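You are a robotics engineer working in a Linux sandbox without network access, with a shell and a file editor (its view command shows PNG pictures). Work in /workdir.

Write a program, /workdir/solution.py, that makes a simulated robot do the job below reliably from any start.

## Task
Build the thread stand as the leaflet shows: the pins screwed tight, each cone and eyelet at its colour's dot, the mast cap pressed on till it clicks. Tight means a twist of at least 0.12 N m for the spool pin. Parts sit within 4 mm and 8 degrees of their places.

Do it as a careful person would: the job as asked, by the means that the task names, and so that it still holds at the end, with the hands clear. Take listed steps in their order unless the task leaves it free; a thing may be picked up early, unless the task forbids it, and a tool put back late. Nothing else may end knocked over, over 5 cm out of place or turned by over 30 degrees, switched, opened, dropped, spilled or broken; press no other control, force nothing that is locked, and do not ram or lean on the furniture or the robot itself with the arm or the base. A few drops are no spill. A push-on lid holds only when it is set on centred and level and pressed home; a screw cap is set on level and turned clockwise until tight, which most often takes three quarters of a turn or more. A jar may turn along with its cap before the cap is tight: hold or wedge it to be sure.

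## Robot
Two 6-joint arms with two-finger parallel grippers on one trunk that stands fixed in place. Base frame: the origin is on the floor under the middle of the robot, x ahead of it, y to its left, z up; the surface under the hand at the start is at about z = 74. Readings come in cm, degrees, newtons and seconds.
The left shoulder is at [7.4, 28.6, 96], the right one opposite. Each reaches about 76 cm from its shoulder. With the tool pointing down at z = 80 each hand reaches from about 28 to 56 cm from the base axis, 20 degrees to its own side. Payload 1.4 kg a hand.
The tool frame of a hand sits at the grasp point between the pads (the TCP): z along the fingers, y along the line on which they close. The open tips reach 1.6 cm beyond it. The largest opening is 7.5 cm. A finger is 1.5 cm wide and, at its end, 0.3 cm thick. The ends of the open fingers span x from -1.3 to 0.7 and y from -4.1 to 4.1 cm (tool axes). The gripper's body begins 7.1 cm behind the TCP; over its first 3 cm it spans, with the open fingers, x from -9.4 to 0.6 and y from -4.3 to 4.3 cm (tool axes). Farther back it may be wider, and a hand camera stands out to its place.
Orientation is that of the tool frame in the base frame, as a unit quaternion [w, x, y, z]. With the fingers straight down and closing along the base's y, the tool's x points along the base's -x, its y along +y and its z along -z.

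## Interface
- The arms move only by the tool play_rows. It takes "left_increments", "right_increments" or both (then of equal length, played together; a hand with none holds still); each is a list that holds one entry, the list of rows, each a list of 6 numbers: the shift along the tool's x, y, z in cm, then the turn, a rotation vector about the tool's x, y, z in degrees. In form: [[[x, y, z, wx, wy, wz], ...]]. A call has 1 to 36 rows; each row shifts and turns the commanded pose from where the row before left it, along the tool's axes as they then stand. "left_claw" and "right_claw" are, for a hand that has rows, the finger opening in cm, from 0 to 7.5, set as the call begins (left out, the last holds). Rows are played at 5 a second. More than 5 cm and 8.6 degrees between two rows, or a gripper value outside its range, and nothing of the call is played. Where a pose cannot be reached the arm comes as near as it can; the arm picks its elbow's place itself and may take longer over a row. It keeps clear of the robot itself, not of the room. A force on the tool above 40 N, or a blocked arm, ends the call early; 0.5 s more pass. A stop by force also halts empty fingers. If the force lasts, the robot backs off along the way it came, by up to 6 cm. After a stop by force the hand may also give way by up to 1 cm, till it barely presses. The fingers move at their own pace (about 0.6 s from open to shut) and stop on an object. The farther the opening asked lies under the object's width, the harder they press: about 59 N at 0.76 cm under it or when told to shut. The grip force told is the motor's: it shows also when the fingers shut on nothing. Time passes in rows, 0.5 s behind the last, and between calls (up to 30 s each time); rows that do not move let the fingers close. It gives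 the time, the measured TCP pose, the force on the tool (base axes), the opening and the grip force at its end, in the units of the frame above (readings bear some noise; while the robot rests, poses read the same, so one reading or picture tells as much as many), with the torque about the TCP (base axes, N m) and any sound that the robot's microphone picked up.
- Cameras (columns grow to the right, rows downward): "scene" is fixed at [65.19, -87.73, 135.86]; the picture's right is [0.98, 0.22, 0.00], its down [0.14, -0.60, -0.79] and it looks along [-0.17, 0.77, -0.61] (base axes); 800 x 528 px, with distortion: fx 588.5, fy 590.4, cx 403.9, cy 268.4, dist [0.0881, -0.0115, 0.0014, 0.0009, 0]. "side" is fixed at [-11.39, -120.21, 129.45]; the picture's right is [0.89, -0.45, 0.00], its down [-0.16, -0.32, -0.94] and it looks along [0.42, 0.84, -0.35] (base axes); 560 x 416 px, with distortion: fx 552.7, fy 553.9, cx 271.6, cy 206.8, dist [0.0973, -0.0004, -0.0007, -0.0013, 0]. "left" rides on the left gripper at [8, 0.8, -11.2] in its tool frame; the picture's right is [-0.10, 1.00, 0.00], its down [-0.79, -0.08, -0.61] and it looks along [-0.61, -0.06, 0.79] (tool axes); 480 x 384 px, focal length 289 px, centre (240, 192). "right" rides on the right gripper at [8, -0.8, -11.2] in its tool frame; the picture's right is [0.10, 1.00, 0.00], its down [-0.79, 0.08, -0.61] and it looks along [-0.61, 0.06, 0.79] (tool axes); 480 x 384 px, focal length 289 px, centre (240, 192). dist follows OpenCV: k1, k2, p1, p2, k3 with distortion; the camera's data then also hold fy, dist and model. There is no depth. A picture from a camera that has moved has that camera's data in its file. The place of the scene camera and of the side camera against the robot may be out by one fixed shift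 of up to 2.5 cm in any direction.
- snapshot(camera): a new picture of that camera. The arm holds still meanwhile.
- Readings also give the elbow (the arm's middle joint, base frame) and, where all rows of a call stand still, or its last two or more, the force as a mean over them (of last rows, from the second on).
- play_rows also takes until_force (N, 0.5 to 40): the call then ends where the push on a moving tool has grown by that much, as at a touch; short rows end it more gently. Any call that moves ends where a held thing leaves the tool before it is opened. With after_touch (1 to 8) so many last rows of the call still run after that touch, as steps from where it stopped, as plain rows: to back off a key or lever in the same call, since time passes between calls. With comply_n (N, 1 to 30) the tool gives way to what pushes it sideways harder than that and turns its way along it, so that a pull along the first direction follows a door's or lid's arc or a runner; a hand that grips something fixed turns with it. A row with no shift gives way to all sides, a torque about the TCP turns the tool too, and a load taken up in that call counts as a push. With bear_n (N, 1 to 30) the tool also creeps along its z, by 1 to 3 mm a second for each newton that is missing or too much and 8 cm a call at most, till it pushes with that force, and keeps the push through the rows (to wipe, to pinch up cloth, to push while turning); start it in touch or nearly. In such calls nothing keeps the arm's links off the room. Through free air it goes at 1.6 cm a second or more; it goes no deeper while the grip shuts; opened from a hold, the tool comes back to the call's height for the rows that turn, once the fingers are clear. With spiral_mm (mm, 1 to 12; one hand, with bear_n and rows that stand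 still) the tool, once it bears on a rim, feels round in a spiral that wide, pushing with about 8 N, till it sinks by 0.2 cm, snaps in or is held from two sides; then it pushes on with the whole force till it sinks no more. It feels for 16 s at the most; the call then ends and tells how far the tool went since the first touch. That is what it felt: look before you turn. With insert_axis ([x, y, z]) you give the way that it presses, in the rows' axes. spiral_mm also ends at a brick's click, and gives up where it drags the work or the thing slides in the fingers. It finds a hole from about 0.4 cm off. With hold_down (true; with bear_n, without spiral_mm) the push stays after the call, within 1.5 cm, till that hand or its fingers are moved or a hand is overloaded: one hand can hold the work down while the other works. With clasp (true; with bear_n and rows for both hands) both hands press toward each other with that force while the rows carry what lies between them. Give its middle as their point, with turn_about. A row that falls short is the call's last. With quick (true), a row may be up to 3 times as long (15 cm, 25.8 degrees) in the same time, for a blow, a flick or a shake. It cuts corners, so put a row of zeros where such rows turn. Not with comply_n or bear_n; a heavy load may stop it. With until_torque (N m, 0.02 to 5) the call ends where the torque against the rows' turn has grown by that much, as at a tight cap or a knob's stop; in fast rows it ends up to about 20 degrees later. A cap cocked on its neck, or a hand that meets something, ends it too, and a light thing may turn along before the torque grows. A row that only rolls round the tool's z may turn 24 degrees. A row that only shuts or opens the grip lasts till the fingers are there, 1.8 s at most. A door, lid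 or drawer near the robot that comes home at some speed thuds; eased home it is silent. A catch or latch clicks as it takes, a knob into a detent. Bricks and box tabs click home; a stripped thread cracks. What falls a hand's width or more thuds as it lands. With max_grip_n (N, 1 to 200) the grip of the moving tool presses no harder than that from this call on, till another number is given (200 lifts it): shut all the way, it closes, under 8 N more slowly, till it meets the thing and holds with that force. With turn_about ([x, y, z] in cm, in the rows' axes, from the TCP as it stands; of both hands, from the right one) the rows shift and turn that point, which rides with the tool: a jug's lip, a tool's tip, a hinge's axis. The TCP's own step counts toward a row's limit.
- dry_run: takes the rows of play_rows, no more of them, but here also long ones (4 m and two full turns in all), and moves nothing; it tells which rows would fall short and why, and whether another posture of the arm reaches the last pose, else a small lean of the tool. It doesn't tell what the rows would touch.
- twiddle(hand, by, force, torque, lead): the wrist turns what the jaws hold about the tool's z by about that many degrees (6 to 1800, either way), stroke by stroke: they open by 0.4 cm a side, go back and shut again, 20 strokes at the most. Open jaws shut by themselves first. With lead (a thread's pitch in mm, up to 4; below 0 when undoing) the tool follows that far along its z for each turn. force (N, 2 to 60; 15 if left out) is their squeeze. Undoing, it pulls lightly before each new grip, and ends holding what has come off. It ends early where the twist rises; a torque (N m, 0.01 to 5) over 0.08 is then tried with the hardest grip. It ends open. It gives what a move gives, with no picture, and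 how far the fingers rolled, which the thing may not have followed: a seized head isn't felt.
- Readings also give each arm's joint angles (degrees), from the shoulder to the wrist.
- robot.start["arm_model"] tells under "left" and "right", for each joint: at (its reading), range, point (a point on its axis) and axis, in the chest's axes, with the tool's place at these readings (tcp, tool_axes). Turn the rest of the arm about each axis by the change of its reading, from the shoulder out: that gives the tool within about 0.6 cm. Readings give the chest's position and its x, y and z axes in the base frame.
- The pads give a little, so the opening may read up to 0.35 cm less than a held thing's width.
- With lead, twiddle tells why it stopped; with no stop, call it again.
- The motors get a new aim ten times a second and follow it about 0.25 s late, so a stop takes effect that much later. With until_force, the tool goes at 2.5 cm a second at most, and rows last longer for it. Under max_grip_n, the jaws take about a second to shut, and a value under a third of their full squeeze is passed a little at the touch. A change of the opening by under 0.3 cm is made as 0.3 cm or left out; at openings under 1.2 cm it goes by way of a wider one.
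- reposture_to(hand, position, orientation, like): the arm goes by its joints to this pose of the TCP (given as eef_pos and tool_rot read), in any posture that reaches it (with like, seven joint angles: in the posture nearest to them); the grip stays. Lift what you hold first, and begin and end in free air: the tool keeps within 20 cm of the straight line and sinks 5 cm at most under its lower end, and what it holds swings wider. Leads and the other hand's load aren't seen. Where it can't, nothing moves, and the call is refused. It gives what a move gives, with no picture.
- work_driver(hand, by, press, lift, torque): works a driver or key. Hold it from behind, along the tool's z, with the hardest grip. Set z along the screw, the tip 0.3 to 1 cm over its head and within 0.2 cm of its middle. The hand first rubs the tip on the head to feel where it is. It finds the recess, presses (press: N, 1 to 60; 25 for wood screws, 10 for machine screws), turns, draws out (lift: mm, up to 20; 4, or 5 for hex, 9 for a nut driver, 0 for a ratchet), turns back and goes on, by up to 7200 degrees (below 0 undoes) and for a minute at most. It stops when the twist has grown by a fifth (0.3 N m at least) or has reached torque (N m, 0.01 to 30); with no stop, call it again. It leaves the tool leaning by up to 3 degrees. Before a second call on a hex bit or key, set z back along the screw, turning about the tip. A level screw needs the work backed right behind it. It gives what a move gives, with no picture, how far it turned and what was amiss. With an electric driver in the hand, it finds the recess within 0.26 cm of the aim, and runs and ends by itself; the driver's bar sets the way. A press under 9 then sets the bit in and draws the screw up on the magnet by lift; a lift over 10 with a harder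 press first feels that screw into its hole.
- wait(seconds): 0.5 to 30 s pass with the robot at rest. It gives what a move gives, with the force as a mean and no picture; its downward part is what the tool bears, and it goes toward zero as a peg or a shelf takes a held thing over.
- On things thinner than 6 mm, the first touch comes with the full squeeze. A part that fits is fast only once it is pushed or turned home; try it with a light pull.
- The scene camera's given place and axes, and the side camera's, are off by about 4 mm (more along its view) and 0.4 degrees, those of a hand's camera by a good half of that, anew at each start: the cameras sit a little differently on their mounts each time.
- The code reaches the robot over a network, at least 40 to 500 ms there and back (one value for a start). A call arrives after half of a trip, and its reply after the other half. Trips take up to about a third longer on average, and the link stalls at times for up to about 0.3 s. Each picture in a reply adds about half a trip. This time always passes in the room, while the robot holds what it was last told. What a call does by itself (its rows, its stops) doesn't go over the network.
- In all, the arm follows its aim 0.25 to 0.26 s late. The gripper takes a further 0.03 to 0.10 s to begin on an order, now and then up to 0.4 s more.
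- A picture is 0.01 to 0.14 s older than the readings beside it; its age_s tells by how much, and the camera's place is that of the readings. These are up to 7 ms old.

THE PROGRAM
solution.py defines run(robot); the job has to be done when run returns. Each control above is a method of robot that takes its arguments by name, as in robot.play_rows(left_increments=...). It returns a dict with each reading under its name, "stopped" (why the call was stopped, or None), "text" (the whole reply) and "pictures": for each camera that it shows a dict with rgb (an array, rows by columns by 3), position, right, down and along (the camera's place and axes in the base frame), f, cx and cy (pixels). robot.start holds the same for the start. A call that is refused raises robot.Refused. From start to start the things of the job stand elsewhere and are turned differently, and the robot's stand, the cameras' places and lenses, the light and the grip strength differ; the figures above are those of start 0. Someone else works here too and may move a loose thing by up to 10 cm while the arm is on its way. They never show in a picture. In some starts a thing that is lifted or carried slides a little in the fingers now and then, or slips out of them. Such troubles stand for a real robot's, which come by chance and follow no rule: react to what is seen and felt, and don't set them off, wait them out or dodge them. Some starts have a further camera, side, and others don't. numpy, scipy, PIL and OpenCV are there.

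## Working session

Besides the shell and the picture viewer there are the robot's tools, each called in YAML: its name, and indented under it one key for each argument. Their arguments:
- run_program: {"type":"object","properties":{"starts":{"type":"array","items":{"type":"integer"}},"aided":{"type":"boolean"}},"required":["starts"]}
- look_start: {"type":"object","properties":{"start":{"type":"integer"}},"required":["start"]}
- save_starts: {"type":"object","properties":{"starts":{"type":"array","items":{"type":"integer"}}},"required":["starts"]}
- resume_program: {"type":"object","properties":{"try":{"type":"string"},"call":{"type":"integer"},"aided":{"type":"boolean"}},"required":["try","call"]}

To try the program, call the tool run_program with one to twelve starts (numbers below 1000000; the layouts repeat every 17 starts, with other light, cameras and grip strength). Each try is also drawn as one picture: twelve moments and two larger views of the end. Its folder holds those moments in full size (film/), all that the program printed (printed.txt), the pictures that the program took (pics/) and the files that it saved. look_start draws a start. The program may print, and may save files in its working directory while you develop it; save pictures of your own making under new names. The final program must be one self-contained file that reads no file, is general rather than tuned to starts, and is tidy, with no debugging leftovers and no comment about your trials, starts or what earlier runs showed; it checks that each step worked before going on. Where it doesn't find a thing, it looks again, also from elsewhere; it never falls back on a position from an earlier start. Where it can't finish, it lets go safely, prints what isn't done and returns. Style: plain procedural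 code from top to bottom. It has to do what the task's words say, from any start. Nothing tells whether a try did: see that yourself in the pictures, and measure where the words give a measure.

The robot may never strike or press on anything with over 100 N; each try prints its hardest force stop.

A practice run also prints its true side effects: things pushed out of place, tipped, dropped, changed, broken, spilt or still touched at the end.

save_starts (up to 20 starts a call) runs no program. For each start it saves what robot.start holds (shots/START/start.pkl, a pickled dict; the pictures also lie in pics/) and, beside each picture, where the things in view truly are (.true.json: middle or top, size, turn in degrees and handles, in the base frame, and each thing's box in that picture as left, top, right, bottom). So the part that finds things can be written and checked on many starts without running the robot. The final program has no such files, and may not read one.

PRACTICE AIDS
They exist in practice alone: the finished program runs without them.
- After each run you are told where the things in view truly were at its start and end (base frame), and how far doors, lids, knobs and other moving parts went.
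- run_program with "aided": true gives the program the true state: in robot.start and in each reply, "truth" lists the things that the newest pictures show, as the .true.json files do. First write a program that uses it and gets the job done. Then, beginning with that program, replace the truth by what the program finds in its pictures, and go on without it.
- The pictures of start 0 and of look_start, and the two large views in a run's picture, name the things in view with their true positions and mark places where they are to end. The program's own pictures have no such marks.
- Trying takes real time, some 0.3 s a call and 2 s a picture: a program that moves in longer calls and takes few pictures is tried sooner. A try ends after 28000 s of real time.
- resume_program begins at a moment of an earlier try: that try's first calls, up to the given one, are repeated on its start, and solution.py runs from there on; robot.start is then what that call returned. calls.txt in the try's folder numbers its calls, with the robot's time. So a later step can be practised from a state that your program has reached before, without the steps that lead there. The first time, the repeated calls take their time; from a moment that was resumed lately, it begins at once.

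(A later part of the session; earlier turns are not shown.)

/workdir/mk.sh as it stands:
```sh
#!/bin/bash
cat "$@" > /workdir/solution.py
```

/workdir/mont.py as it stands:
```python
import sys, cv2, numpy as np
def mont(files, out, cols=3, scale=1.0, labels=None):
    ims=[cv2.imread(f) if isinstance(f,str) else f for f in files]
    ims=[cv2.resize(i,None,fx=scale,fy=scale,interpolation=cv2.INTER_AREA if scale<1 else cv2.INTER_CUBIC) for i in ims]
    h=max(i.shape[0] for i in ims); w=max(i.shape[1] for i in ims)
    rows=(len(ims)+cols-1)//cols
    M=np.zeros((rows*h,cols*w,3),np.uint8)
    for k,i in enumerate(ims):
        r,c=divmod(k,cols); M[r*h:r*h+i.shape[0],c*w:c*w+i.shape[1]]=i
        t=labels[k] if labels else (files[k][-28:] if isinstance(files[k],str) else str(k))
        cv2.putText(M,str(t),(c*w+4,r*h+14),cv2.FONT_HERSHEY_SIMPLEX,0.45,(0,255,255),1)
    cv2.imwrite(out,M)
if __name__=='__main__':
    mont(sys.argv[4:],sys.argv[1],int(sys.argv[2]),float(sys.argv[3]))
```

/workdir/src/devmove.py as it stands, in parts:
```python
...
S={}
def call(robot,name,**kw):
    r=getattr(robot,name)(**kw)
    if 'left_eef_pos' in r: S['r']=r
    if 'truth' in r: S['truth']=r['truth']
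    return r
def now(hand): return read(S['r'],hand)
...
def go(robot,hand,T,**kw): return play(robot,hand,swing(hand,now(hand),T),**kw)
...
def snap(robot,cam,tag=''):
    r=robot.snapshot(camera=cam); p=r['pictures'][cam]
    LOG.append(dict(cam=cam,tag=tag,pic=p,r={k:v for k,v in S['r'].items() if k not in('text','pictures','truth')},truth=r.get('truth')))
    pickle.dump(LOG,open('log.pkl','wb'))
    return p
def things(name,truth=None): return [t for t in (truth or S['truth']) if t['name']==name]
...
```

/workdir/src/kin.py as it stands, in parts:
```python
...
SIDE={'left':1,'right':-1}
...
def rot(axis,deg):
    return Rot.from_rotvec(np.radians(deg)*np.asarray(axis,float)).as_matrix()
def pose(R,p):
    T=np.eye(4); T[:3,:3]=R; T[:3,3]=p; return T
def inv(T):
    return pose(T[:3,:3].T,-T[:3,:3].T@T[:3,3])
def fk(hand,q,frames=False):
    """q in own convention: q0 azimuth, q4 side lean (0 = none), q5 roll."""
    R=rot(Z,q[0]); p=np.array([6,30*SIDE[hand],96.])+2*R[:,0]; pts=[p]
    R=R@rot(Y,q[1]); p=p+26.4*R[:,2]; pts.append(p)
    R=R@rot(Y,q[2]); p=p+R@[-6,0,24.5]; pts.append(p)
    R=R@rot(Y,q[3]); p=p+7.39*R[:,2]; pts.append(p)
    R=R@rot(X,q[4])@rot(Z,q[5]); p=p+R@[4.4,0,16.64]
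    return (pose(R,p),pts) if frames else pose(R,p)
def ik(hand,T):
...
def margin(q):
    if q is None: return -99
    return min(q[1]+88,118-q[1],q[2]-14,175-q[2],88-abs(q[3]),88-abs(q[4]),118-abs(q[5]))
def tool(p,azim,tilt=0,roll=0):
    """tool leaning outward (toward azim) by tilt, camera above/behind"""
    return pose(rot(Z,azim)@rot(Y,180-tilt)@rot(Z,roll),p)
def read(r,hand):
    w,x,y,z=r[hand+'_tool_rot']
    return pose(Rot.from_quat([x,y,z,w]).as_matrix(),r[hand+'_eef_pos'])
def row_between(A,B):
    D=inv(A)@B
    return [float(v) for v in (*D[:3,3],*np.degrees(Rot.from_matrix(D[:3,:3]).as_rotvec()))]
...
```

View /workdir/v/a.png

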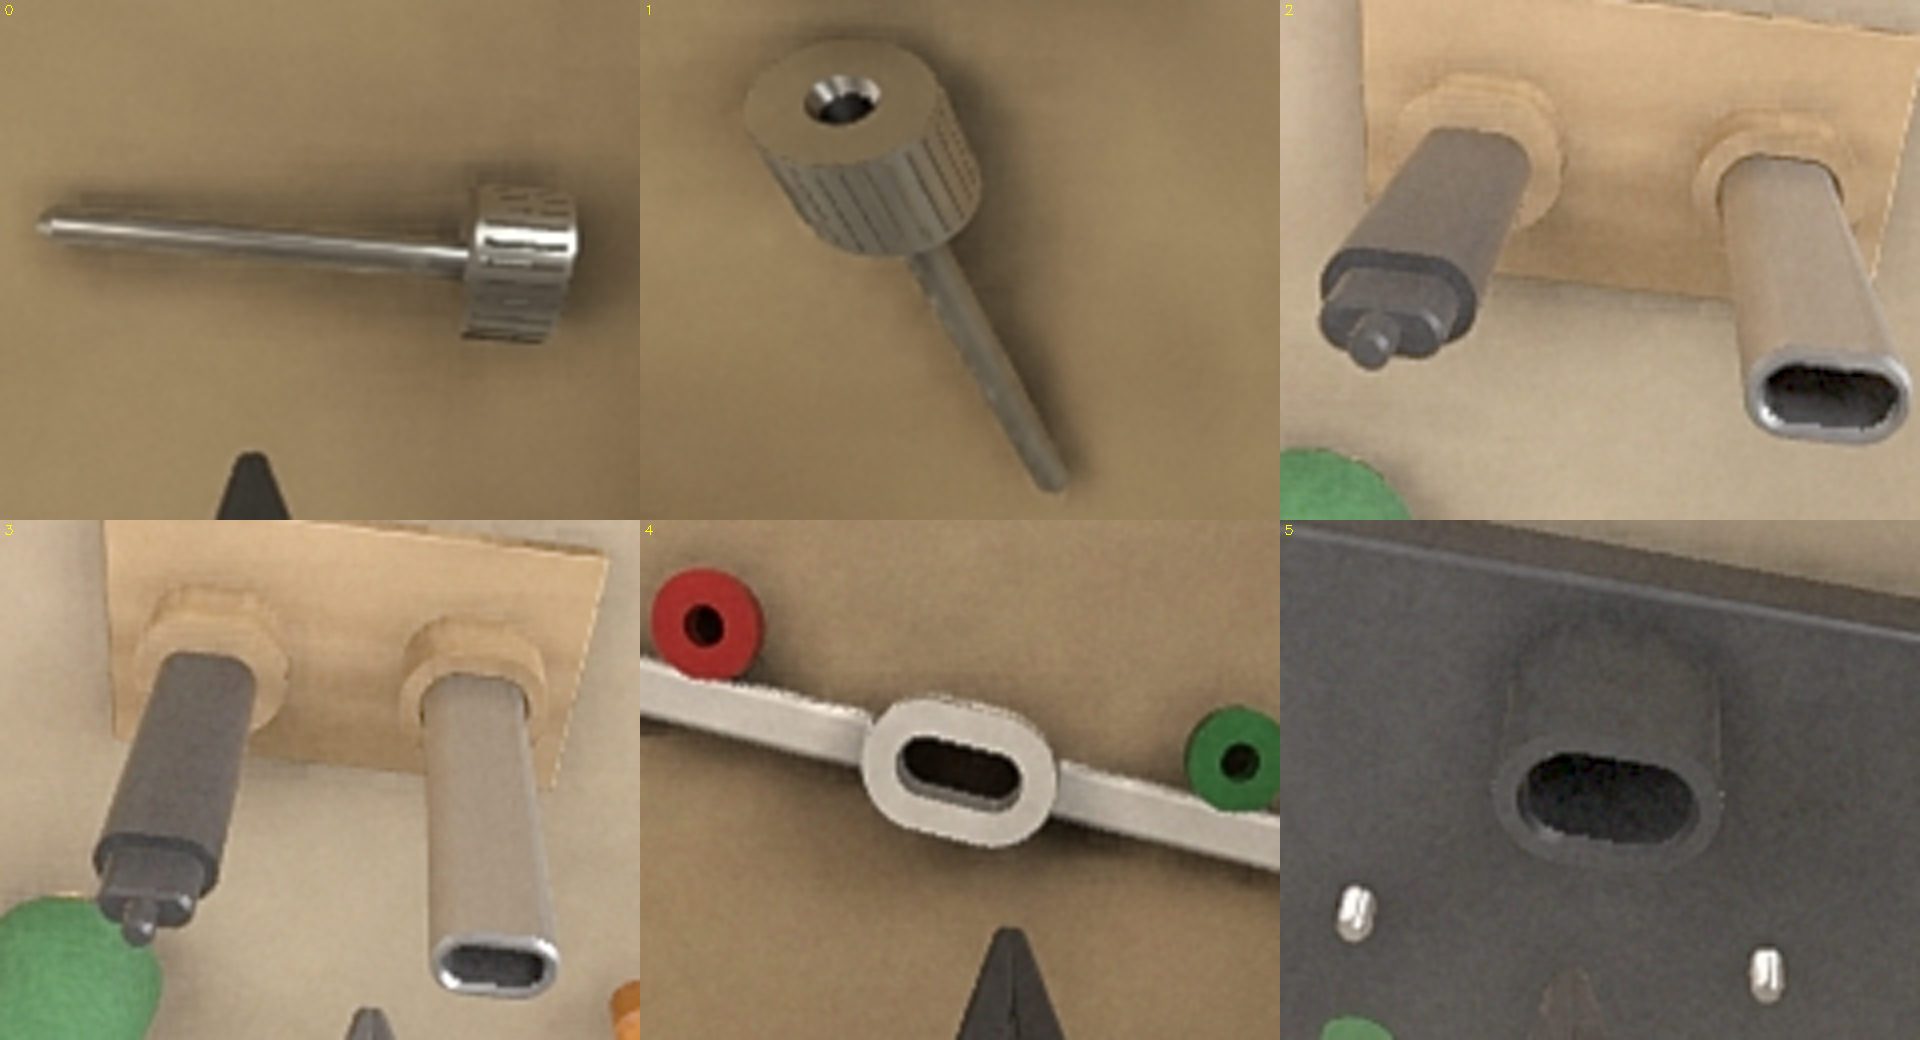

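View /workdir/v/b.png

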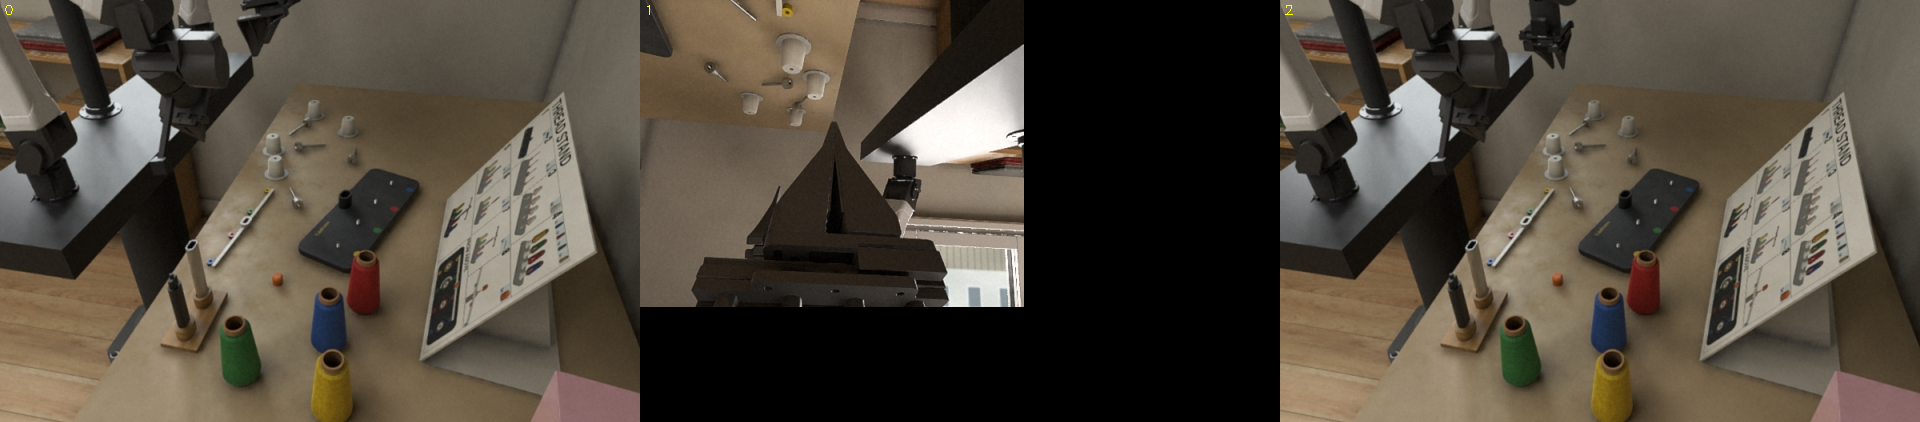

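```bash
cd /workdir; cat > src/vis.py <<'E'
import cv2
from scipy.spatial import ConvexHull
def solid(z0,z1,r0,r1=None,a=0.,b=0.,at=(0.,0.),edges='outline'):
    t=(np.arange(40)+.5)*np.pi/20; u=np.c_[np.cos(t),np.sin(t)]
    ring=lambda r,z: np.c_[at+np.sign(u)*[a,b]+r*u,np.full(40,z)]
    lo,hi=ring(r0,z0),ring(r0 if r1 is None else r1,max(z1,z0+1e-3))
    n=np.cross(np.roll(lo,-1,0)-lo,hi-lo); n/=np.linalg.norm(n,axis=1)[:,None]
    planes=np.r_[np.c_[n,-(n*lo).sum(1)],[[0,0,-1,z0],[0,0,1,-z1]]]
    return dict(lo=lo,hi=hi,planes=planes,edges=edges,flat=z1==z0)
def disc(z,r,**kw): return solid(z,z,r,**kw)
def apply(T,P): return np.asarray(P)@T[:3,:3].T+T[:3,3]
def hidden(P,eye,planes,slack=0.03):
    d0=P@planes[:,:3].T+planes[:,3]+slack; d1=planes[:,:3]@eye+planes[:,3]+slack
    with np.errstate(all='ignore'): t=d0/(d0-d1)
    enter=np.where(d0>0,np.where(d1>0,9,t),0).max(1); leave=np.where((d0<=0)&(d1>0),t,1).min(1)
    return enter<leave
def contour(shape,eye,gap):
    """points and tangents of the edges of shape that are seen from eye (shape's frame)"""
    A,B,K=[],[],[]
    for k,s in enumerate(shape):
        if s['edges'] is None: continue
        face=s['planes'][:,:3]@eye+s['planes'][:,3]>0; side=face[:-2]; lo,hi=s['lo'],s['hi']
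        if s['flat']: segs=[(hi,np.roll(hi,-1,0),np.full(len(hi),face[-1]))]
        else:
            segs=[(lo,hi,side!=np.roll(side,1))]
            if s['edges']!='sides': segs.append((hi,np.roll(hi,-1,0),side!=face[-1]))
            if s['edges']=='outline': segs.append((lo,np.roll(lo,-1,0),side!=face[-2]))
        for p,q,m in segs: A.append(p[m]);B.append(q[m]);K.append(np.full(m.sum(),k))
    A,B,K=map(np.concatenate,(A,B,K)); L=np.linalg.norm(B-A,axis=1); end=np.cumsum(L)
    at=np.arange(gap/2,end[-1],gap); i=np.searchsorted(end,at); D=(B-A)[i]/L[i,None]
    P=B[i]-D*(end[i]-at)[:,None]; seen=np.ones(len(P),bool)
    for s in shape:
        if not s['flat']: seen[seen]=~hidden(P[seen],eye,s['planes'])
    return P[seen],D[seen],K[i][seen]
def pixel(pic,P):
    z=np.maximum(P[...,2:],0.5)
    return P[...,:2]/z*pic['f']+[pic['cx'],pic['cy']]-0.5
def campose(p): 
    R=np.c_[p['right'],p['down'],p['along']]; return pose(Rot.from_matrix(R).as_matrix(),p['position'])
def features(rgb):
    g=np.log(cv2.GaussianBlur(rgb.astype(np.float32),(0,0),0.7)+25)
    m=g.mean(2,keepdims=True); return np.concatenate([m,1.5*(g-m)],2)
STEPS=0.5
def find_edges(pic,uv,n,reach):
    """offset along n of the strongest edge near each point, and its strength"""
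    s=np.arange(-reach-1,reach+1.01,STEPS); t=n[:,::-1]*[1,-1]; prof=0
    for w in (-1,0,1):
        g=(uv[:,None]+w*t[:,None]+s[None,:,None]*n[:,None]).astype(np.float32)
        prof=prof+cv2.remap(pic['feat'],g[...,0],g[...,1],cv2.INTER_LINEAR,borderMode=cv2.BORDER_REPLICATE)/3
    grad=np.linalg.norm(prof[:,2:]-prof[:,:-2],axis=2); s=s[1:-1]
    peak=(grad[:,1:-1]>=grad[:,2:])&(grad[:,1:-1]>=grad[:,:-2])
    score=np.sqrt(grad[:,1:-1])*peak*np.exp(-.5*(s[1:-1]/reach)**2); j=score.argmax(1)+1; r=np.arange(len(uv))
    a,b,c=grad[r,j-1],grad[r,j],grad[r,j+1]
    return s[j]+STEPS*np.clip(.5*(a-c)/(a-2*b+c-1e-9),-.5,.5),b*(score.max(1)>0)
def twist(x): return pose(Rot.from_rotvec(np.radians(x[3:6])).as_matrix(),x[:3])
def marks(pic,shape,C,blockers=(),gap=3.):
    """C: shape frame -> camera. Returns seen edge points, their pixels and normals"""
    eye=inv(C)[:3,3]; P,D,K=contour(shape,eye,gap*max(np.linalg.norm(eye)*.8,8)/pic['f'])
    Pc=apply(C,P); uv=pixel(pic,Pc); t=pixel(pic,apply(C,P+.01*D))-uv
    n=t[:,::-1]*[1,-1]/(np.linalg.norm(t,axis=1)[:,None]+1e-9)
    h,w=pic['rgb'].shape[:2]
    ok=(Pc[:,2]>2)&(uv>3).all(1)&(uv<[w-4,h-4]).all(1)
    if 'mask' in pic: ok[ok]=~pic['mask'][uv[ok,1].astype(int),uv[ok,0].astype(int)]
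    for sh,Cb in blockers:
        Ti=inv(Cb)
        for s in sh:
            if not s['flat']: ok[ok]=~hidden(apply(Ti,Pc[ok]),Ti[:3,3],s['planes'],-0.05)
    return P[ok],uv[ok],n[ok],K[ok]
E
cat > dev.py <<'E'
import sys,pickle,cv2,numpy as np
np.set_printoptions(precision=2,suppress=True,linewidth=160)
for f in ('kin','vis'): exec(open(f'/workdir/src/{f}.py').read())
from mont import mont
def load(run): return pickle.load(open(f'/workdir/runs/{run}/log.pkl','rb'))
def draw(pic,items,s=3,crop=None,gamma=0.7):
    im=(255*(pic['rgb'][:,:,::-1]/255.)**gamma).astype(np.uint8); im=cv2.resize(im,None,fx=s,fy=s,interpolation=cv2.INTER_CUBIC)
    for shape,C in items:
        P,uv,n,K=marks(pic,shape,C,gap=4.)
        for u in uv: cv2.circle(im,tuple(np.round((u+.5)*s*16-8).astype(int)),14,(255,0,255),-1,cv2.LINE_AA,4)
    if crop: im=im[crop[1]*s:crop[3]*s,crop[0]*s:crop[2]*s]
    return im
def ray(pic,uv): return np.r_[(np.array(uv)+.5-[pic['cx'],pic['cy']])/pic['f'],1]
E
python3 - <<'E'
from dev import *
from scipy.optimize import least_squares
L=load('003_start0')
# hand-clicked: dots Y G R B, stud tips 1..4, socket top centre
obs={10:{0:(111,120),1:(186,132),2:(256,142),3:(324,154),4:(101,90),5:(185,104),6:(265,117),7:(340,130),8:(233,75)},
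11:{0:(96,157),1:(189,170),2:(278,183),3:(362,195),4:(79,124),5:(188,140),6:(291,155),7:(390,170),8:(252,109)},
13:{0:(190,139),1:(288,171),2:(368,196),3:(433,218),4:(207,102),5:(321,144),6:(410,178),8:(450,135)},
12:{0:(97,132),1:(189,145),2:(274,156),3:(355,166),4:(76,113),5:(187,128),6:(289,142),7:(382,155),8:(249,125)}}
Tb=pose(rot(Z,71),[58.2,-10.9,74])
def pts(g): return np.array([[g[0]*k,g[1],g[2]] for k in(-1.5,-.5,.5,1.5)]+[[g[0]*k,g[3],g[4]] for k in(-1.5,-.5,.5,1.5)]+[[0,g[5],4.4]])
def res(x):
    r=[(x[0]-8)*100]
    for j,(i,o) in enumerate(obs.items()):
        d=x[6+6*j:12+6*j]; C=inv(campose(L[i]['pic'])@twist(d))@Tb
        uv=pixel(L[i]['pic'],apply(C,pts(x)))
        r+=[*(uv[list(o)]-np.array(list(o.values()))).ravel(),*(d[:3]/1.),*(d[3:]/4)]
    return r
s=least_squares(res,np.r_[8,-5,1.5,-1,2.3,4,np.zeros(24)]); print(s.x[:6],s.x[6:].reshape(-1,6),np.std(s.fun))
E
```

```text
[ 8.   -4.71  1.66 -0.51  2.3   4.75] [[ 0.17 -0.1   0.08 -0.44 -1.02 -0.88]
 [ 0.41 -0.03  0.02 -0.11 -1.38 -1.03]
 [ 0.34  0.4   0.03  1.42 -1.37 -0.68]
 [ 0.08  0.17 -0.03  0.02 -0.9  -0.9 ]] 0.3199413192586337
```

```bash
cd /workdir; cat >> dev.py <<'E'
from scipy.optimize import least_squares
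from scipy.spatial import cKDTree
def fingermask(pic,hand):
    m=np.zeros((384,480),np.uint8); cx=243 
    cv2.fillPoly(m,[np.array([[cx-8,147],[cx+8,147],[cx+25,190],[cx+85,255],[cx+100,300],[480,310],[480,384],[0,384],[0,310],[cx-100,300],[cx-85,255],[cx-25,190]])],1)
    return m>0
def prep(e):
    p=e['pic']; p['feat']=features(p['rgb']); p['mask']=fingermask(p,e['cam']); return p
def shapefit(fn,g0,views,reaches=(4,3,2,1.5),gs=0.3,ps=(1,1,1,3,3,3)):
    """views: list of (pic,C). returns params and refined C's"""
    g0=np.array(g0,float); ng=len(g0); x=np.r_[g0,np.zeros(6*len(views))]
    for reach in reaches:
        E=[]
        for j,(pic,C) in enumerate(views):
            P,uv,n,K=marks(pic,fn(x[:ng]),C@twist(x[ng+6*j:][:6]),gap=2.)
            d,st=find_edges(pic,uv,n,reach); ok=st>0.03; E.append(((uv+d[:,None]*n)[ok],n[ok],np.minimum(st[ok]/.12,1),K[ok]))
        def one(g,d,j):
            pic,C=views[j]; p=dict(pic); p.pop('mask',None)
            P,uv,n,K=marks(p,fn(g),C@twist(d),gap=.7); e,ne,w,Ke=E[j]
            i=cKDTree(np.c_[uv,K*100]).query(np.c_[e,Ke*100])[1]; m=n[i]*np.sign((n[i]*ne).sum(1))[:,None]
            return ((e-uv[i])*m).sum(1)
        for it in range(3):
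            H=np.diag(1/np.r_[np.ones(ng)*gs,np.tile(ps,len(views))]**2); b=-H@(x-np.r_[g0,np.zeros(6*len(views))]); rs=[]
            for j in range(len(views)):
                idx=np.r_[np.arange(ng),ng+6*j+np.arange(6)]; y=x[idx]; r=one(y[:ng],y[ng:],j); J=[]
                for k in range(len(y)):
                    h=.02 if k<ng+3 else .1; y2=y.copy(); y2[k]+=h; J.append(np.clip((one(y2[:ng],y2[ng:],j)-r)/h,-60,60))
                J=np.array(J).T; w=E[j][2]/(1+(r/(reach/4))**2)
                H[np.ix_(idx,idx)]+=J.T@(J*w[:,None]); b[idx]-=J.T@(w*r); rs.append(np.median(abs(r)))
            x=x+np.linalg.solve(H,b)
    print('g',x[:ng],'med res',np.array(rs))
    return x[:ng],[C@twist(x[ng+6*j:][:6]) for j,(p,C) in enumerate(views)]
E
python3 - <<'E'
from dev import *
L=load('003_start0')
Tb=pose(rot(Z,71),[58.2,-10.9,74])
D={10:[0.17,-0.1,0.08,-0.44,-1.02,-0.88],11:[0.41,-0.03,0.02,-0.11,-1.38,-1.03],13:[0.34,0.4,0.03,1.42,-1.37,-0.68],12:[0.08,0.17,-0.03,0.02,-0.9,-0.9]}
def base(g):
    W,H,rc,z0,zt,dy,dr,sy,sr,sz,ky,kr,ka,hr,sp=g
    s=[solid(z0,zt,rc,a=W-rc,b=H-rc)]
    for k in(-1.5,-.5,.5,1.5): s+=[disc(zt+.01,dr,at=(k*sp,dy)),solid(zt,sz,sr,at=(k*sp,sy))]
    return s+[solid(zt,4.4,kr,a=ka,at=(0,ky),edges='top'),disc(4.41,hr,a=ka,at=(0,ky))]
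V=[(prep(L[i]),inv(campose(L[i]['pic'])@twist(np.array(d)))@Tb) for i,d in D.items()]
g,Cs=shapefit(base,[16.5,6.2,2,0.2,1.6,-4.7,.7,-.5,.25,2.4,4.7,1.15,.5,.8,8],V,gs=np.r_[.01,.05,[.3]*13])
for (p,_),C in zip(V,Cs): print(row_between(campose(p),Tb@inv(C)))
mont([draw(p,[(base(g),C)],2,(0,0,480,250),.5) for (p,_),C in zip(V,Cs)],'v/a.png',2,1)
E
```

```text
g [16.5   6.13  2.01  0.52  1.73 -5.12  0.85 -0.88  0.3   2.53  4.37  1.16  0.51  0.71  8.07] med res [0.11 0.09 0.14 0.12]
[0.3757815438850036, 0.07074123684363087, 0.03982898771571186, -0.7686261316837874, -1.36353279144918, -1.0254308844204194]
[0.3567749836404084, 0.0693908446728102, 0.019753263117873843, -0.6569477279455912, -1.3818634588280725, -1.0359230028302044]
[0.26841537391562653, 0.19786601494290323, 0.04674239974177574, 0.14391486395062467, -1.6539923841472948, -0.9464627501030927]
[0.1926733689986797, 0.09640360663426861, -0.0196442733730251, -0.7075948201931729, -1.218342284994047, -1.0839484651016364]
```

View /workdir/v/a.png

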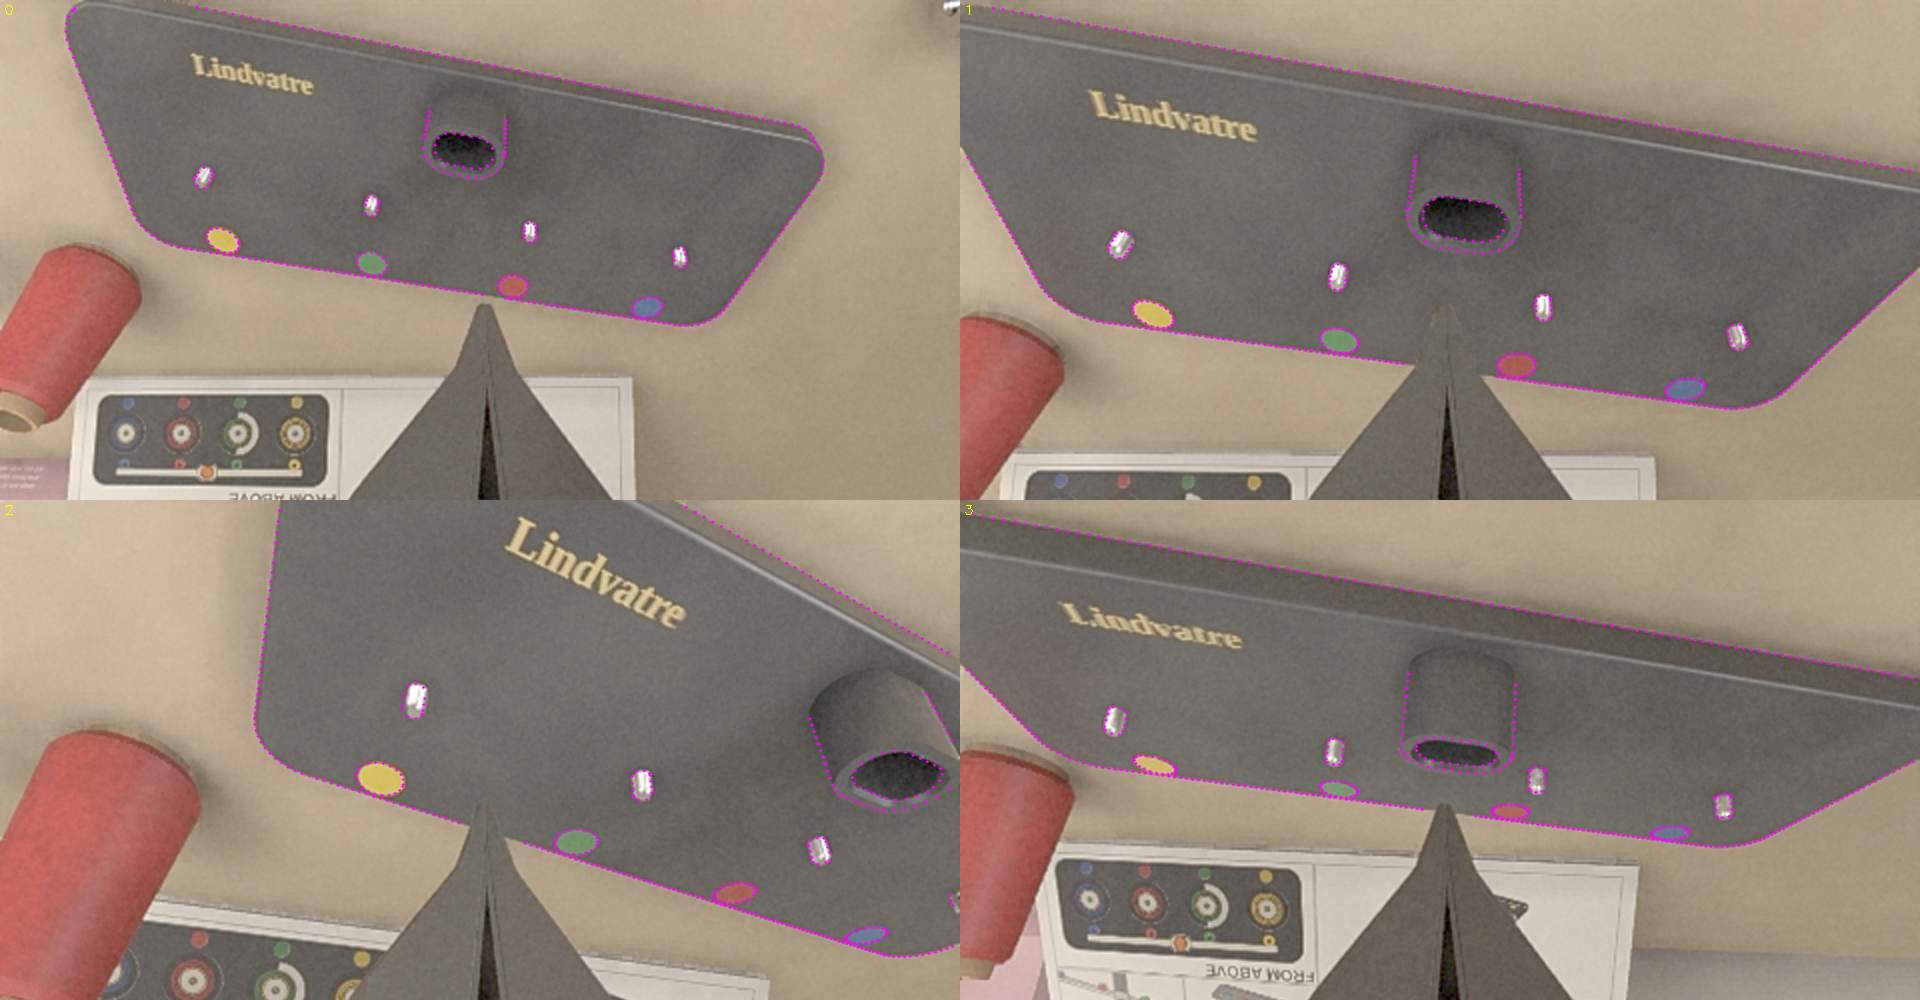

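```bash
cd /workdir; cat > src/t2.py <<'E'
CAM={'left':np.array([8,0.8,-11.2]),'right':np.array([8,-0.8,-11.2])}
def run(robot):
    S['r']=robot.start; S['truth']=robot.start['truth']
    b=np.array(things('thread stand base')[0]['centre'])
    call(robot,'play_rows',left_increments=[[[0]*6]],right_increments=[[[0]*6]],left_claw=0,right_claw=0)
    rng=np.random.default_rng(int(b[0]*10))
    park={h:tool([26,42*SIDE[h],99],0,5) for h in SIDE}
    for h in SIDE: go(robot,h,park[h])
    for h in SIDE:
        pic=robot.start['pictures'][h]; M=inv(read(robot.start,h))@pose(np.c_[pic['right'],pic['down'],pic['along']],pic['position'])
        Q=[]
        while len(Q)<28:
            q=np.array([rng.uniform(-65,15)*SIDE[h],rng.uniform(-15,70),rng.uniform(25,130),0,rng.uniform(-50,50),rng.uniform(-110,110)])
            q[3]=180-rng.uniform(-25,55)-q[1]-q[2]
            if margin(q)<4: continue
            T=fk(h,q); C=T@M; c=(inv(C)@np.r_[b,1])[:3]; u=c[:2]/c[2]*289+[240,192]
            body=(T@[-9.4,0,-7.1,1])[:3]
            if not(90<T[2,3]<104 and C[2,3]>92 and body[2]>92 and 22<T[0,3]<58 and T[1,3]*SIDE[h]>-18 and c[2]>0 and np.linalg.norm(c)<48 and 130<u[0]<350 and 55<u[1]<125): continue
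            Q.append(q)
        cur=ik(h,now(h))
        while Q:
            i=np.argmin([np.abs(q-cur).sum() for q in Q]); cur=Q.pop(i)
            go(robot,h,fk(h,cur)); snap(robot,h,'cal')
        go(robot,h,park[h])
E
./mk.sh src/kin.py src/devmove.py src/t2.py
```

```text
(no output)
```

run_program:
  starts: [0,4,7,16]
  aided: true

```text
start 0: the program ran to its end; ended at 126 s after 117 calls; force stops 0; side effects: none; picture: runs/004_start0/film.png
truly, at the start (base frame, cm): thread stand base middle [58.2, -10.9, 76.2], turned 71.0 degrees; cone holder middle [37.8, 31.8, 76.2], turned -94.0 degrees; thread cone middle [60.1, -53.2, 79.5], turned 54.0 degrees; cone holder middle [32.2, 10.8, 76.2], turned -100.0 degrees; thread cone middle [46.3, -50.6, 79.5], turned 136.0 degrees; cone holder middle [48.8, 24.2, 76.2], turned 138.0 degrees; thread cone middle [61.6, -34.1, 79.5], turned -16.0 degrees; cone holder middle [35.9, 0.9, 76.2], turned -5.0 degrees; thread cone middle [57.5, -42.8, 79.5], turned -113.0 degrees; mast tube middle [35.7, -39.7, 81.0], turned -91.0 degrees; mast extension middle [35.6, -46.1, 81.1], turned -91.0 degrees; thread guide middle [35.0, -18.6, 74.7], turned -98.0 degrees; spool pin middle [42.5, -7.6, 74.7], turned 118.0 degrees; spool pin middle [41.0, 14.3, 74.7], turned 31.0 degrees; spool pin middle [52.2, 12.7, 74.7], turned 92.0 degrees; spool pin middle [35.7, 22.8, 74.7], turned -118.0 degrees
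truly, at the end (base frame, cm): thread stand base middle [58.2, -10.9, 76.2], turned 71.0 degrees; cone holder middle [37.8, 31.8, 76.2], turned -94.0 degrees; thread cone middle [60.1, -53.2, 79.5], turned 54.0 degrees; cone holder middle [32.2, 10.8, 76.2], turned -100.0 degrees; thread cone middle [46.3, -50.6, 79.5], turned 136.0 degrees; cone holder middle [48.8, 24.2, 76.2], turned 138.0 degrees; thread cone middle [61.6, -34.1, 79.5], turned -16.0 degrees; cone holder middle [35.9, 0.9, 76.2], turned -5.0 degrees; thread cone middle [57.5, -42.8, 79.5], turned -113.0 degrees; mast tube middle [35.7, -39.7, 81.0], turned -91.0 degrees; mast extension middle [35.6, -46.1, 81.1], turned -91.0 degrees; thread guide middle [35.0, -18.6, 74.7], turned -98.0 degrees; spool pin middle [42.5, -7.6, 74.7], turned 118.0 degrees; spool pin middle [41.0, 14.3, 74.7], turned 31.0 degrees; spool pin middle [52.2, 12.7, 74.7], turned 92.0 degrees; spool pin middle [35.7, 22.8, 74.7], turned -118.0 degrees

start 4: the program ran to its end; ended at 122 s after 117 calls; force stops 0; side effects: none; picture: runs/004_start4/film.png
truly, at the start (base frame, cm): thread stand base middle [52.1, 2.8, 76.2], turned -84.0 degrees; cone holder middle [53.5, 37.4, 76.2], turned 85.0 degrees; thread cone middle [65.6, -32.5, 79.5], turned 102.0 degrees; cone holder middle [37.8, 38.9, 76.2], turned -44.0 degrees; thread cone middle [44.5, -43.8, 79.5], turned -108.0 degrees; cone holder middle [57.2, 48.5, 76.2], turned -159.0 degrees; thread cone middle [61.5, -22.2, 79.5], turned -80.0 degrees; cone holder middle [63.3, 29.8, 76.2], turned 43.0 degrees; thread cone middle [52.6, -26.1, 79.5], turned 151.0 degrees; mast tube middle [35.9, -31.4, 81.0], turned -90.0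 degrees; mast extension middle [35.8, -37.8, 81.1], turned -90.0 degrees; thread guide middle [37.3, -13.6, 74.7], turned 86.0 degrees; spool pin middle [37.6, 19.1, 74.7], turned -91.0 degrees; spool pin middle [28.7, 22.0, 74.7], turned -131.0 degrees; spool pin middle [44.1, 29.3, 74.7], turned 31.0 degrees; spool pin middle [46.1, 43.6, 74.7], turned -97.0 degrees
truly, at the end (base frame, cm): thread stand base middle [52.1, 2.8, 76.2], turned -84.0 degrees; cone holder middle [53.5, 37.4, 76.2], turned 85.0 degrees; thread cone middle [65.6, -32.5, 79.5], turned 102.0 degrees; cone holder middle [37.8, 38.9, 76.2], turned -44.0 degrees; thread cone middle [44.5, -43.8, 79.5], turned -108.0 degrees; cone holder middle [57.2, 48.5, 76.2], turned -159.0 degrees; thread cone middle [61.5, -22.2, 79.5], turned -80.0 degrees; cone holder middle [63.3, 29.8, 76.2], turned 43.0 degrees; thread cone middle [52.6, -26.1, 79.5], turned 151.0 degrees; mast tube middle [35.9, -31.4, 81.0], turned -90.0 degrees; mast extension middle [35.8, -37.8, 81.1], turned -90.0 degrees; thread guide middle [37.3, -13.6, 74.7], turned 86.0 degrees; spool pin middle [37.6, 19.1, 74.7], turned -91.0 degrees; spool pin middle [28.7, 22.0, 74.7], turned -131.0 degrees; spool pin middle [44.1, 29.3, 74.7], turned 31.0 degrees; spool pin middle [46.1, 43.6, 74.7], turned -97.0 degrees

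start 7: the program ran to its end; ended at 141 s after 117 calls; force stops 0; side effects: none; picture: runs/004_start7/film.png
truly, at the start (base frame, cm): thread stand base middle [47.7, -8.0, 76.2], turned -94.0 degrees; cone holder middle [56.4, 23.2, 76.2], turned -176.0 degrees; thread cone middle [60.0, -47.0, 79.5], turned 135.0 degrees; cone holder middle [30.7, 24.5, 76.2], turned -80.0 degrees; thread cone middle [41.2, -44.5, 79.5], turned -11.0 degrees; cone holder middle [51.7, 36.3, 76.2], turned 179.0 degrees; thread cone middle [53.9, -36.0, 79.5], turned 13.0 degrees; cone holder middle [61.7, -11.5, 76.2], turned -70.0 degrees; thread cone middle [45.4, -31.2, 79.5], turned -75.0 degrees; mast tube middle [29.8, -38.3, 81.0], turned -66.0 degrees; mast extension middle [32.4, -44.2, 81.1], turned -66.0 degrees; thread guide middle [30.1, -12.0, 74.7], turned -124.0 degrees; spool pin middle [33.3, 5.7, 74.7], turned -40.0 degrees; spool pin middle [27.6, 14.5, 74.7], turned 40.0 degrees; spool pin middle [37.2, 13.6, 74.7], turned 2.0 degrees; spool pin middle [33.1, 35.1, 74.7], turned 25.0 degrees
truly, at the end (base frame, cm): thread stand base middle [47.7, -8.0, 76.2], turned -94.0 degrees; cone holder middle [56.4, 23.2, 76.2], turned -176.0 degrees; thread cone middle [60.0, -47.0, 79.5], turned 135.0 degrees; cone holder middle [30.7, 24.5, 76.2], turned -80.0 degrees; thread cone middle [41.2, -44.5, 79.5], turned -11.0 degrees; cone holder middle [51.7, 36.3, 76.2], turned 179.0 degrees; thread cone middle [53.9, -36.0, 79.5], turned 13.0 degrees; cone holder middle [61.7, -11.5, 76.2], turned -70.0 degrees; thread cone middle [45.4, -31.2, 79.5], turned -75.0 degrees; mast tube middle [29.8, -38.3, 81.0], turned -66.0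 degrees; mast extension middle [32.4, -44.2, 81.1], turned -66.0 degrees; thread guide middle [30.1, -12.0, 74.7], turned -124.0 degrees; spool pin middle [33.3, 5.7, 74.7], turned -40.0 degrees; spool pin middle [27.6, 14.5, 74.7], turned 40.0 degrees; spool pin middle [37.2, 13.6, 74.7], turned 2.0 degrees; spool pin middle [33.1, 35.1, 74.7], turned 25.0 degrees

start 16: the program ran to its end; ended at 185 s after 117 calls; force stops 0; side effects: none; picture: runs/004_start16/film.png
truly, at the start (base frame, cm): thread stand base middle [45.5, -16.2, 76.2], turned -106.0 degrees; cone holder middle [48.7, 20.3, 76.2], turned 12.0 degrees; thread cone middle [66.2, -56.2, 79.5], turned 21.0 degrees; cone holder middle [62.3, 3.5, 76.2], turned 123.0 degrees; thread cone middle [49.3, -49.6, 79.5], turned -11.0 degrees; cone holder middle [49.8, 8.5, 76.2], turned 8.0 degrees; thread cone middle [61.3, -34.9, 79.5], turned -92.0 degrees; cone holder middle [40.4, 34.7, 76.2], turned 117.0 degrees; thread cone middle [42.2, -40.4, 79.5], turned 112.0 degrees; mast tube middle [33.6, -48.9, 81.0], turned -92.0 degrees; mast extension middle [33.5, -55.2, 81.1], turned -92.0 degrees; thread guide middle [25.9, -25.8, 74.7], turned -93.0 degrees; spool pin middle [28.5, -1.3, 74.7], turned 68.0 degrees; spool pin middle [31.7, 8.5, 74.7], turned -41.0 degrees; spool pin middle [39.1, 14.9, 74.7], turned 53.0 degrees; spool pin middle [28.5, 17.9, 74.7], turned -23.0 degrees
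truly, at the end (base frame, cm): thread stand base middle [45.5, -16.2, 76.2], turned -106.0 degrees; cone holder middle [48.7, 20.3, 76.2], turned 12.0 degrees; thread cone middle [66.2, -56.2, 79.5], turned 21.0 degrees; cone holder middle [62.3, 3.5, 76.2], turned 123.0 degrees; thread cone middle [49.3, -49.6, 79.5], turned -11.0 degrees; cone holder middle [49.8, 8.5, 76.2], turned 8.0 degrees; thread cone middle [61.3, -34.9, 79.5], turned -92.0 degrees; cone holder middle [40.4, 34.7, 76.2], turned 117.0 degrees; thread cone middle [42.2, -40.4, 79.5], turned 112.0 degrees; mast tube middle [33.6, -48.9, 81.0], turned -92.0 degrees; mast extension middle [33.5, -55.2, 81.1], turned -92.0 degrees; thread guide middle [25.9, -25.8, 74.7], turned -93.0 degrees; spool pin middle [28.5, -1.3, 74.7], turned 68.0 degrees; spool pin middle [31.7, 8.5, 74.7], turned -41.0 degrees; spool pin middle [39.1, 14.9, 74.7], turned 53.0 degrees; spool pin middle [28.5, 17.9, 74.7], turned -23.0 degrees
```

```bash
cd /workdir; python3 - <<'E'
s=open('src/vis.py').read()
a=s.index('def features'); b=s.index('def twist')
s=s[:a]+'''def features(rgb):
    g=cv2.GaussianBlur(rgb.astype(np.float32),(0,0),0.7)
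    m=g.mean(2,keepdims=True); return np.concatenate([m,1.3*(g-m)],2)
STEPS=0.5
def find_edges(pic,uv,n,reach):
    """offset along n of the strongest edge near each point, and its strength"""
    s=np.arange(-reach-1,reach+1.01,STEPS); t=n[:,::-1]*[1,-1]; prof=0
    for w in (-1,0,1):
        g=(uv[:,None]+w*t[:,None]+s[None,:,None]*n[:,None]).astype(np.float32)
        prof=prof+cv2.remap(pic['feat'],g[...,0],g[...,1],cv2.INTER_LINEAR,borderMode=cv2.BORDER_REPLICATE)/3
    grad=np.linalg.norm(prof[:,2:]-prof[:,:-2],axis=2)/(prof[...,0].mean(1)[:,None]+25); s=s[1:-1]
    peak=(grad[:,1:-1]>=grad[:,2:])&(grad[:,1:-1]>=grad[:,:-2])
    score=np.sqrt(grad[:,1:-1])*peak*np.exp(-.5*(s[1:-1]/reach)**2); j=score.argmax(1)+1; r=np.arange(len(uv))
    a,b,c=grad[r,j-1],grad[r,j],grad[r,j+1]
    return s[j]+STEPS*np.clip(.5*(a-c)/(a-2*b+c-1e-9),-.5,.5),b*(score.max(1)>0)
'''+s[b:]+'''
def directions(pic):
    if 'dirs' not in pic:
        f=pic['feat']; gx,gy=(cv2.Sobel(f,cv2.CV_32F,*d)/8/(f[...,:1]+25) for d in((1,0),(0,1)))
        xx,yy,xy=(gx*gx).sum(2),(gy*gy).sum(2),(gx*gy).sum(2)
        d=np.dstack([xx-yy,2*xy])/(xx+yy+.03**2)[...,None]; d[pic['mask']]=0
        pic['dirs']=cv2.GaussianBlur(d,(0,0),1.2)
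    return pic['dirs']
def best_shift(pic,uv,n,reach):
    d=np.pad(directions(pic),((reach,reach),(reach,reach),(0,0))); score=0
    for (u,v),(a,b) in zip(np.round(uv).astype(int),n):
        score=score+d[v:v+2*reach+1,u:u+2*reach+1]@np.float32([a*a-b*b,2*a*b])
    j,i=np.unravel_index(score.argmax(),score.shape)
    return np.array([i-reach,j-reach]),score.max()/len(uv)
def solve(found,x,x0,sigma,scale):
    """found: (pic, place, P, goal, n, weight)"""
    miss=lambda y: np.concatenate([((pixel(pic,apply(place(y),P))-goal)*n).sum(1) for pic,place,P,goal,n,w in found])
    weight=np.concatenate([f[5] for f in found])
    for _ in range(3):
        r=miss(x); J=np.array([(miss(x+h)-r)/1e-3 for h in np.eye(len(x))*1e-3]).T
        w=weight/(1+(r/scale)**2)**2/scale**2*.1
        H=J.T@(J*w[:,None])+np.diag(sigma**-2.)
        x=x-np.linalg.solve(H,J.T@(w*r)+(x-x0)/sigma**2)
    return x,H,miss(x)
def fit(sights,sigma,search=0,reaches=(6,4,2.5,1.5),x=None):
    sigma=np.array(sigma,float); x0=np.zeros(len(sigma)); x=x0 if x is None else x
    if search:
        found=[]
        for pic,shape,place in sights:
            P,uv,n,K=marks(pic,shape,place(x)); goal=uv+best_shift(pic,uv,n,search)[0]
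            found+=[(pic,place,P,goal,np.tile(e,(len(P),1)),np.full(len(P),1e3)) for e in np.eye(2)]
        x=solve(found,x,x0,sigma,1e2)[0]
    for reach in reaches:
        found=[]
        for pic,shape,place in sights:
            P,uv,n,K=marks(pic,shape,place(x)); d,st=find_edges(pic,uv,n,reach)
            found.append((pic,place,P,uv+d[:,None]*n,n,np.clip((st-.015)/.08,0,1)))
        x,H,r=solve(found,x,x0,sigma,reach*.6)
    w=np.concatenate([f[5] for f in found])
    return x,np.mean((abs(r)<.7)*np.minimum(w*3,1)),H
'''
open('src/vis.py','w').write(s)
E
cat > c1.py <<'E'
from dev import *
def base(g):
    W,H,rc,z0,zt,dy,dr,sy,sr,sz,ky,kr,ka,hr,sp=g
    s=[solid(z0,zt,rc,a=W-rc,b=H-rc)]
    for k in(-1.5,-.5,.5,1.5): s+=[disc(zt+.01,dr,at=(k*sp,dy)),solid(zt,sz,sr,at=(k*sp,sy))]
    return s+[solid(zt,4.4,kr,a=ka,at=(0,ky),edges='top'),disc(4.41,hr,a=ka,at=(0,ky))]
g=[16.5,6.2,2,.4,1.7,-5.1,.8,-.9,.28,2.5,4.35,1.16,.5,.75,8]
if __name__=='__main__':
  sh=base(g); out={}; ims=[]
  for s in (0,4,7,16):
    L=load(f'004_start{s}'); t=[t for e in L for t in e['truth'] if 'base' in t['name']][0]
    Tb=pose(rot(Z,t['yaw']),[*t['centre'][:2],74]); qs=[]
    for i,e in enumerate(L):
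        p=prep(e); C=inv(campose(p))@Tb
        x,q,H=fit([(p,sh,lambda x:twist(x)@C)],[.7,.7,.7,3,3,3],search=40,reaches=(10,7,5,3,2,1.5))
        out[s,i]=(twist(x)@C,q,Tb); qs.append(q)
    print(s,np.array(qs))
  pickle.dump(out,open('v/c1.pkl','wb'))
E
time python3 c1.py
```

```text
0 [0.81 0.8  0.87 0.81 0.81 0.86 0.92 0.89 0.73 0.9  0.81 0.84 0.87 0.88 0.8  0.88 0.85 0.84 0.79 0.74 0.78 0.81 0.79 0.82 0.86 0.83 0.83 0.88 0.85 0.8  0.82
 0.79 0.82 0.86 0.82 0.85 0.84 0.79 0.84 0.82 0.87 0.82 0.79 0.79 0.84 0.93 0.8  0.82 0.91 0.87 0.82 0.74 0.85 0.68 0.68 0.88]
4 [0.86 0.86 0.8  0.82 0.81 0.82 0.9  0.96 0.94 0.93 0.93 0.92 0.9  0.93 0.9  0.88 0.85 0.82 0.85 0.72 0.88 0.8  0.85 0.56 0.8  0.88 0.87 0.86 0.88 0.83 0.79
 0.86 0.84 0.86 0.8  0.83 0.82 0.87 0.83 0.88 0.87 0.88 0.95 0.89 0.88 0.89 0.85 0.82 0.82 0.83 0.86 0.84 0.87 0.89 0.88 0.8 ]
7 [0.9  0.88 0.85 0.89 0.84 0.8  0.85 0.77 0.76 0.91 0.93 0.95 0.85 0.86 0.89 0.92 0.9  0.95 0.91 0.88 0.87 0.88 0.9  0.77 0.73 0.9  0.89 0.9  0.7  0.65 0.66
 0.68 0.53 0.49 0.51 0.49 0.25 0.24 0.25 0.68 0.61 0.65 0.56 0.56 0.64 0.58 0.53 0.54 0.75 0.58 0.53 0.55 0.33 0.28 0.35 0.66]
16 [0.85 0.87 0.9  0.87 0.87 0.84 0.75 0.88 0.84 0.91 0.93 0.93 0.9  0.9  0.93 0.91 0.88 0.88 0.9  0.89 0.9  0.84 0.87 0.78 0.87 0.79 0.92 0.89 0.92 0.89 0.88
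 0.86 0.88 0.91 0.91 0.95 0.92 0.95 0.94 0.91 0.94 0.88 0.92 0.95 0.95 0.94 0.91 0.89 0.35 0.91 0.9  0.9  0.85 0.79 0.8  0.94]
real	0m11.570s
user	0m10.997s
sys	0m0.417s
```

```bash
cd /workdir; python3 - <<'E'
from c1 import *
out=pickle.load(open('v/c1.pkl','rb')); sh=base(g)
LL={s:load(f'004_start{s}') for s in (0,4,7,16)}
sel=[(7,33),(7,37),(7,45),(7,53),(16,48),(4,23),(4,8),(16,42)]
mont([draw(prep(LL[s][i]),[(sh,out[s,i][0])],1,(0,0,480,300),.6) for s,i in sel],'v/a.png',4,1)
# refine the shape on close, good views
ks=[k for k in out if out[k][1]>.8]; ks.sort(key=lambda k:np.linalg.norm(out[k][0][:3,3])); ks=ks[:30]; print(ks)
g2,Cs=shapefit(base,g,[(prep(LL[s][i]),out[s,i][0]) for s,i in ks],reaches=(2,1.5),gs=np.r_[.001,[.3]*9,.3,.3,.3,.3,.3])
E
```

```text
[(4, 47), (4, 20), (16, 54), (4, 17), (4, 22), (4, 48), (4, 55), (16, 51), (16, 29), (4, 45), (7, 11), (16, 52), (16, 47), (16, 13), (0, 47), (16, 19), (7, 19), (4, 54), (4, 46), (16, 46), (0, 55), (4, 36), (16, 8), (16, 12), (16, 35), (0, 36), (16, 36), (0, 41), (4, 35), (16, 30)]
g [16.5   6.17  2.    0.39  1.61 -5.01  0.82 -0.8   0.27  2.43  4.45  1.17  0.48  0.79  8.05] med res [0.09 0.12 0.1  0.08 0.15 0.07 0.17 0.08 0.07 0.1  0.08 0.08 0.08 0.09 0.11 0.08 0.06 0.16 0.09 0.06 0.12 0.08 0.16 0.06 0.1  0.16 0.08 0.12 0.08 0.13]
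```

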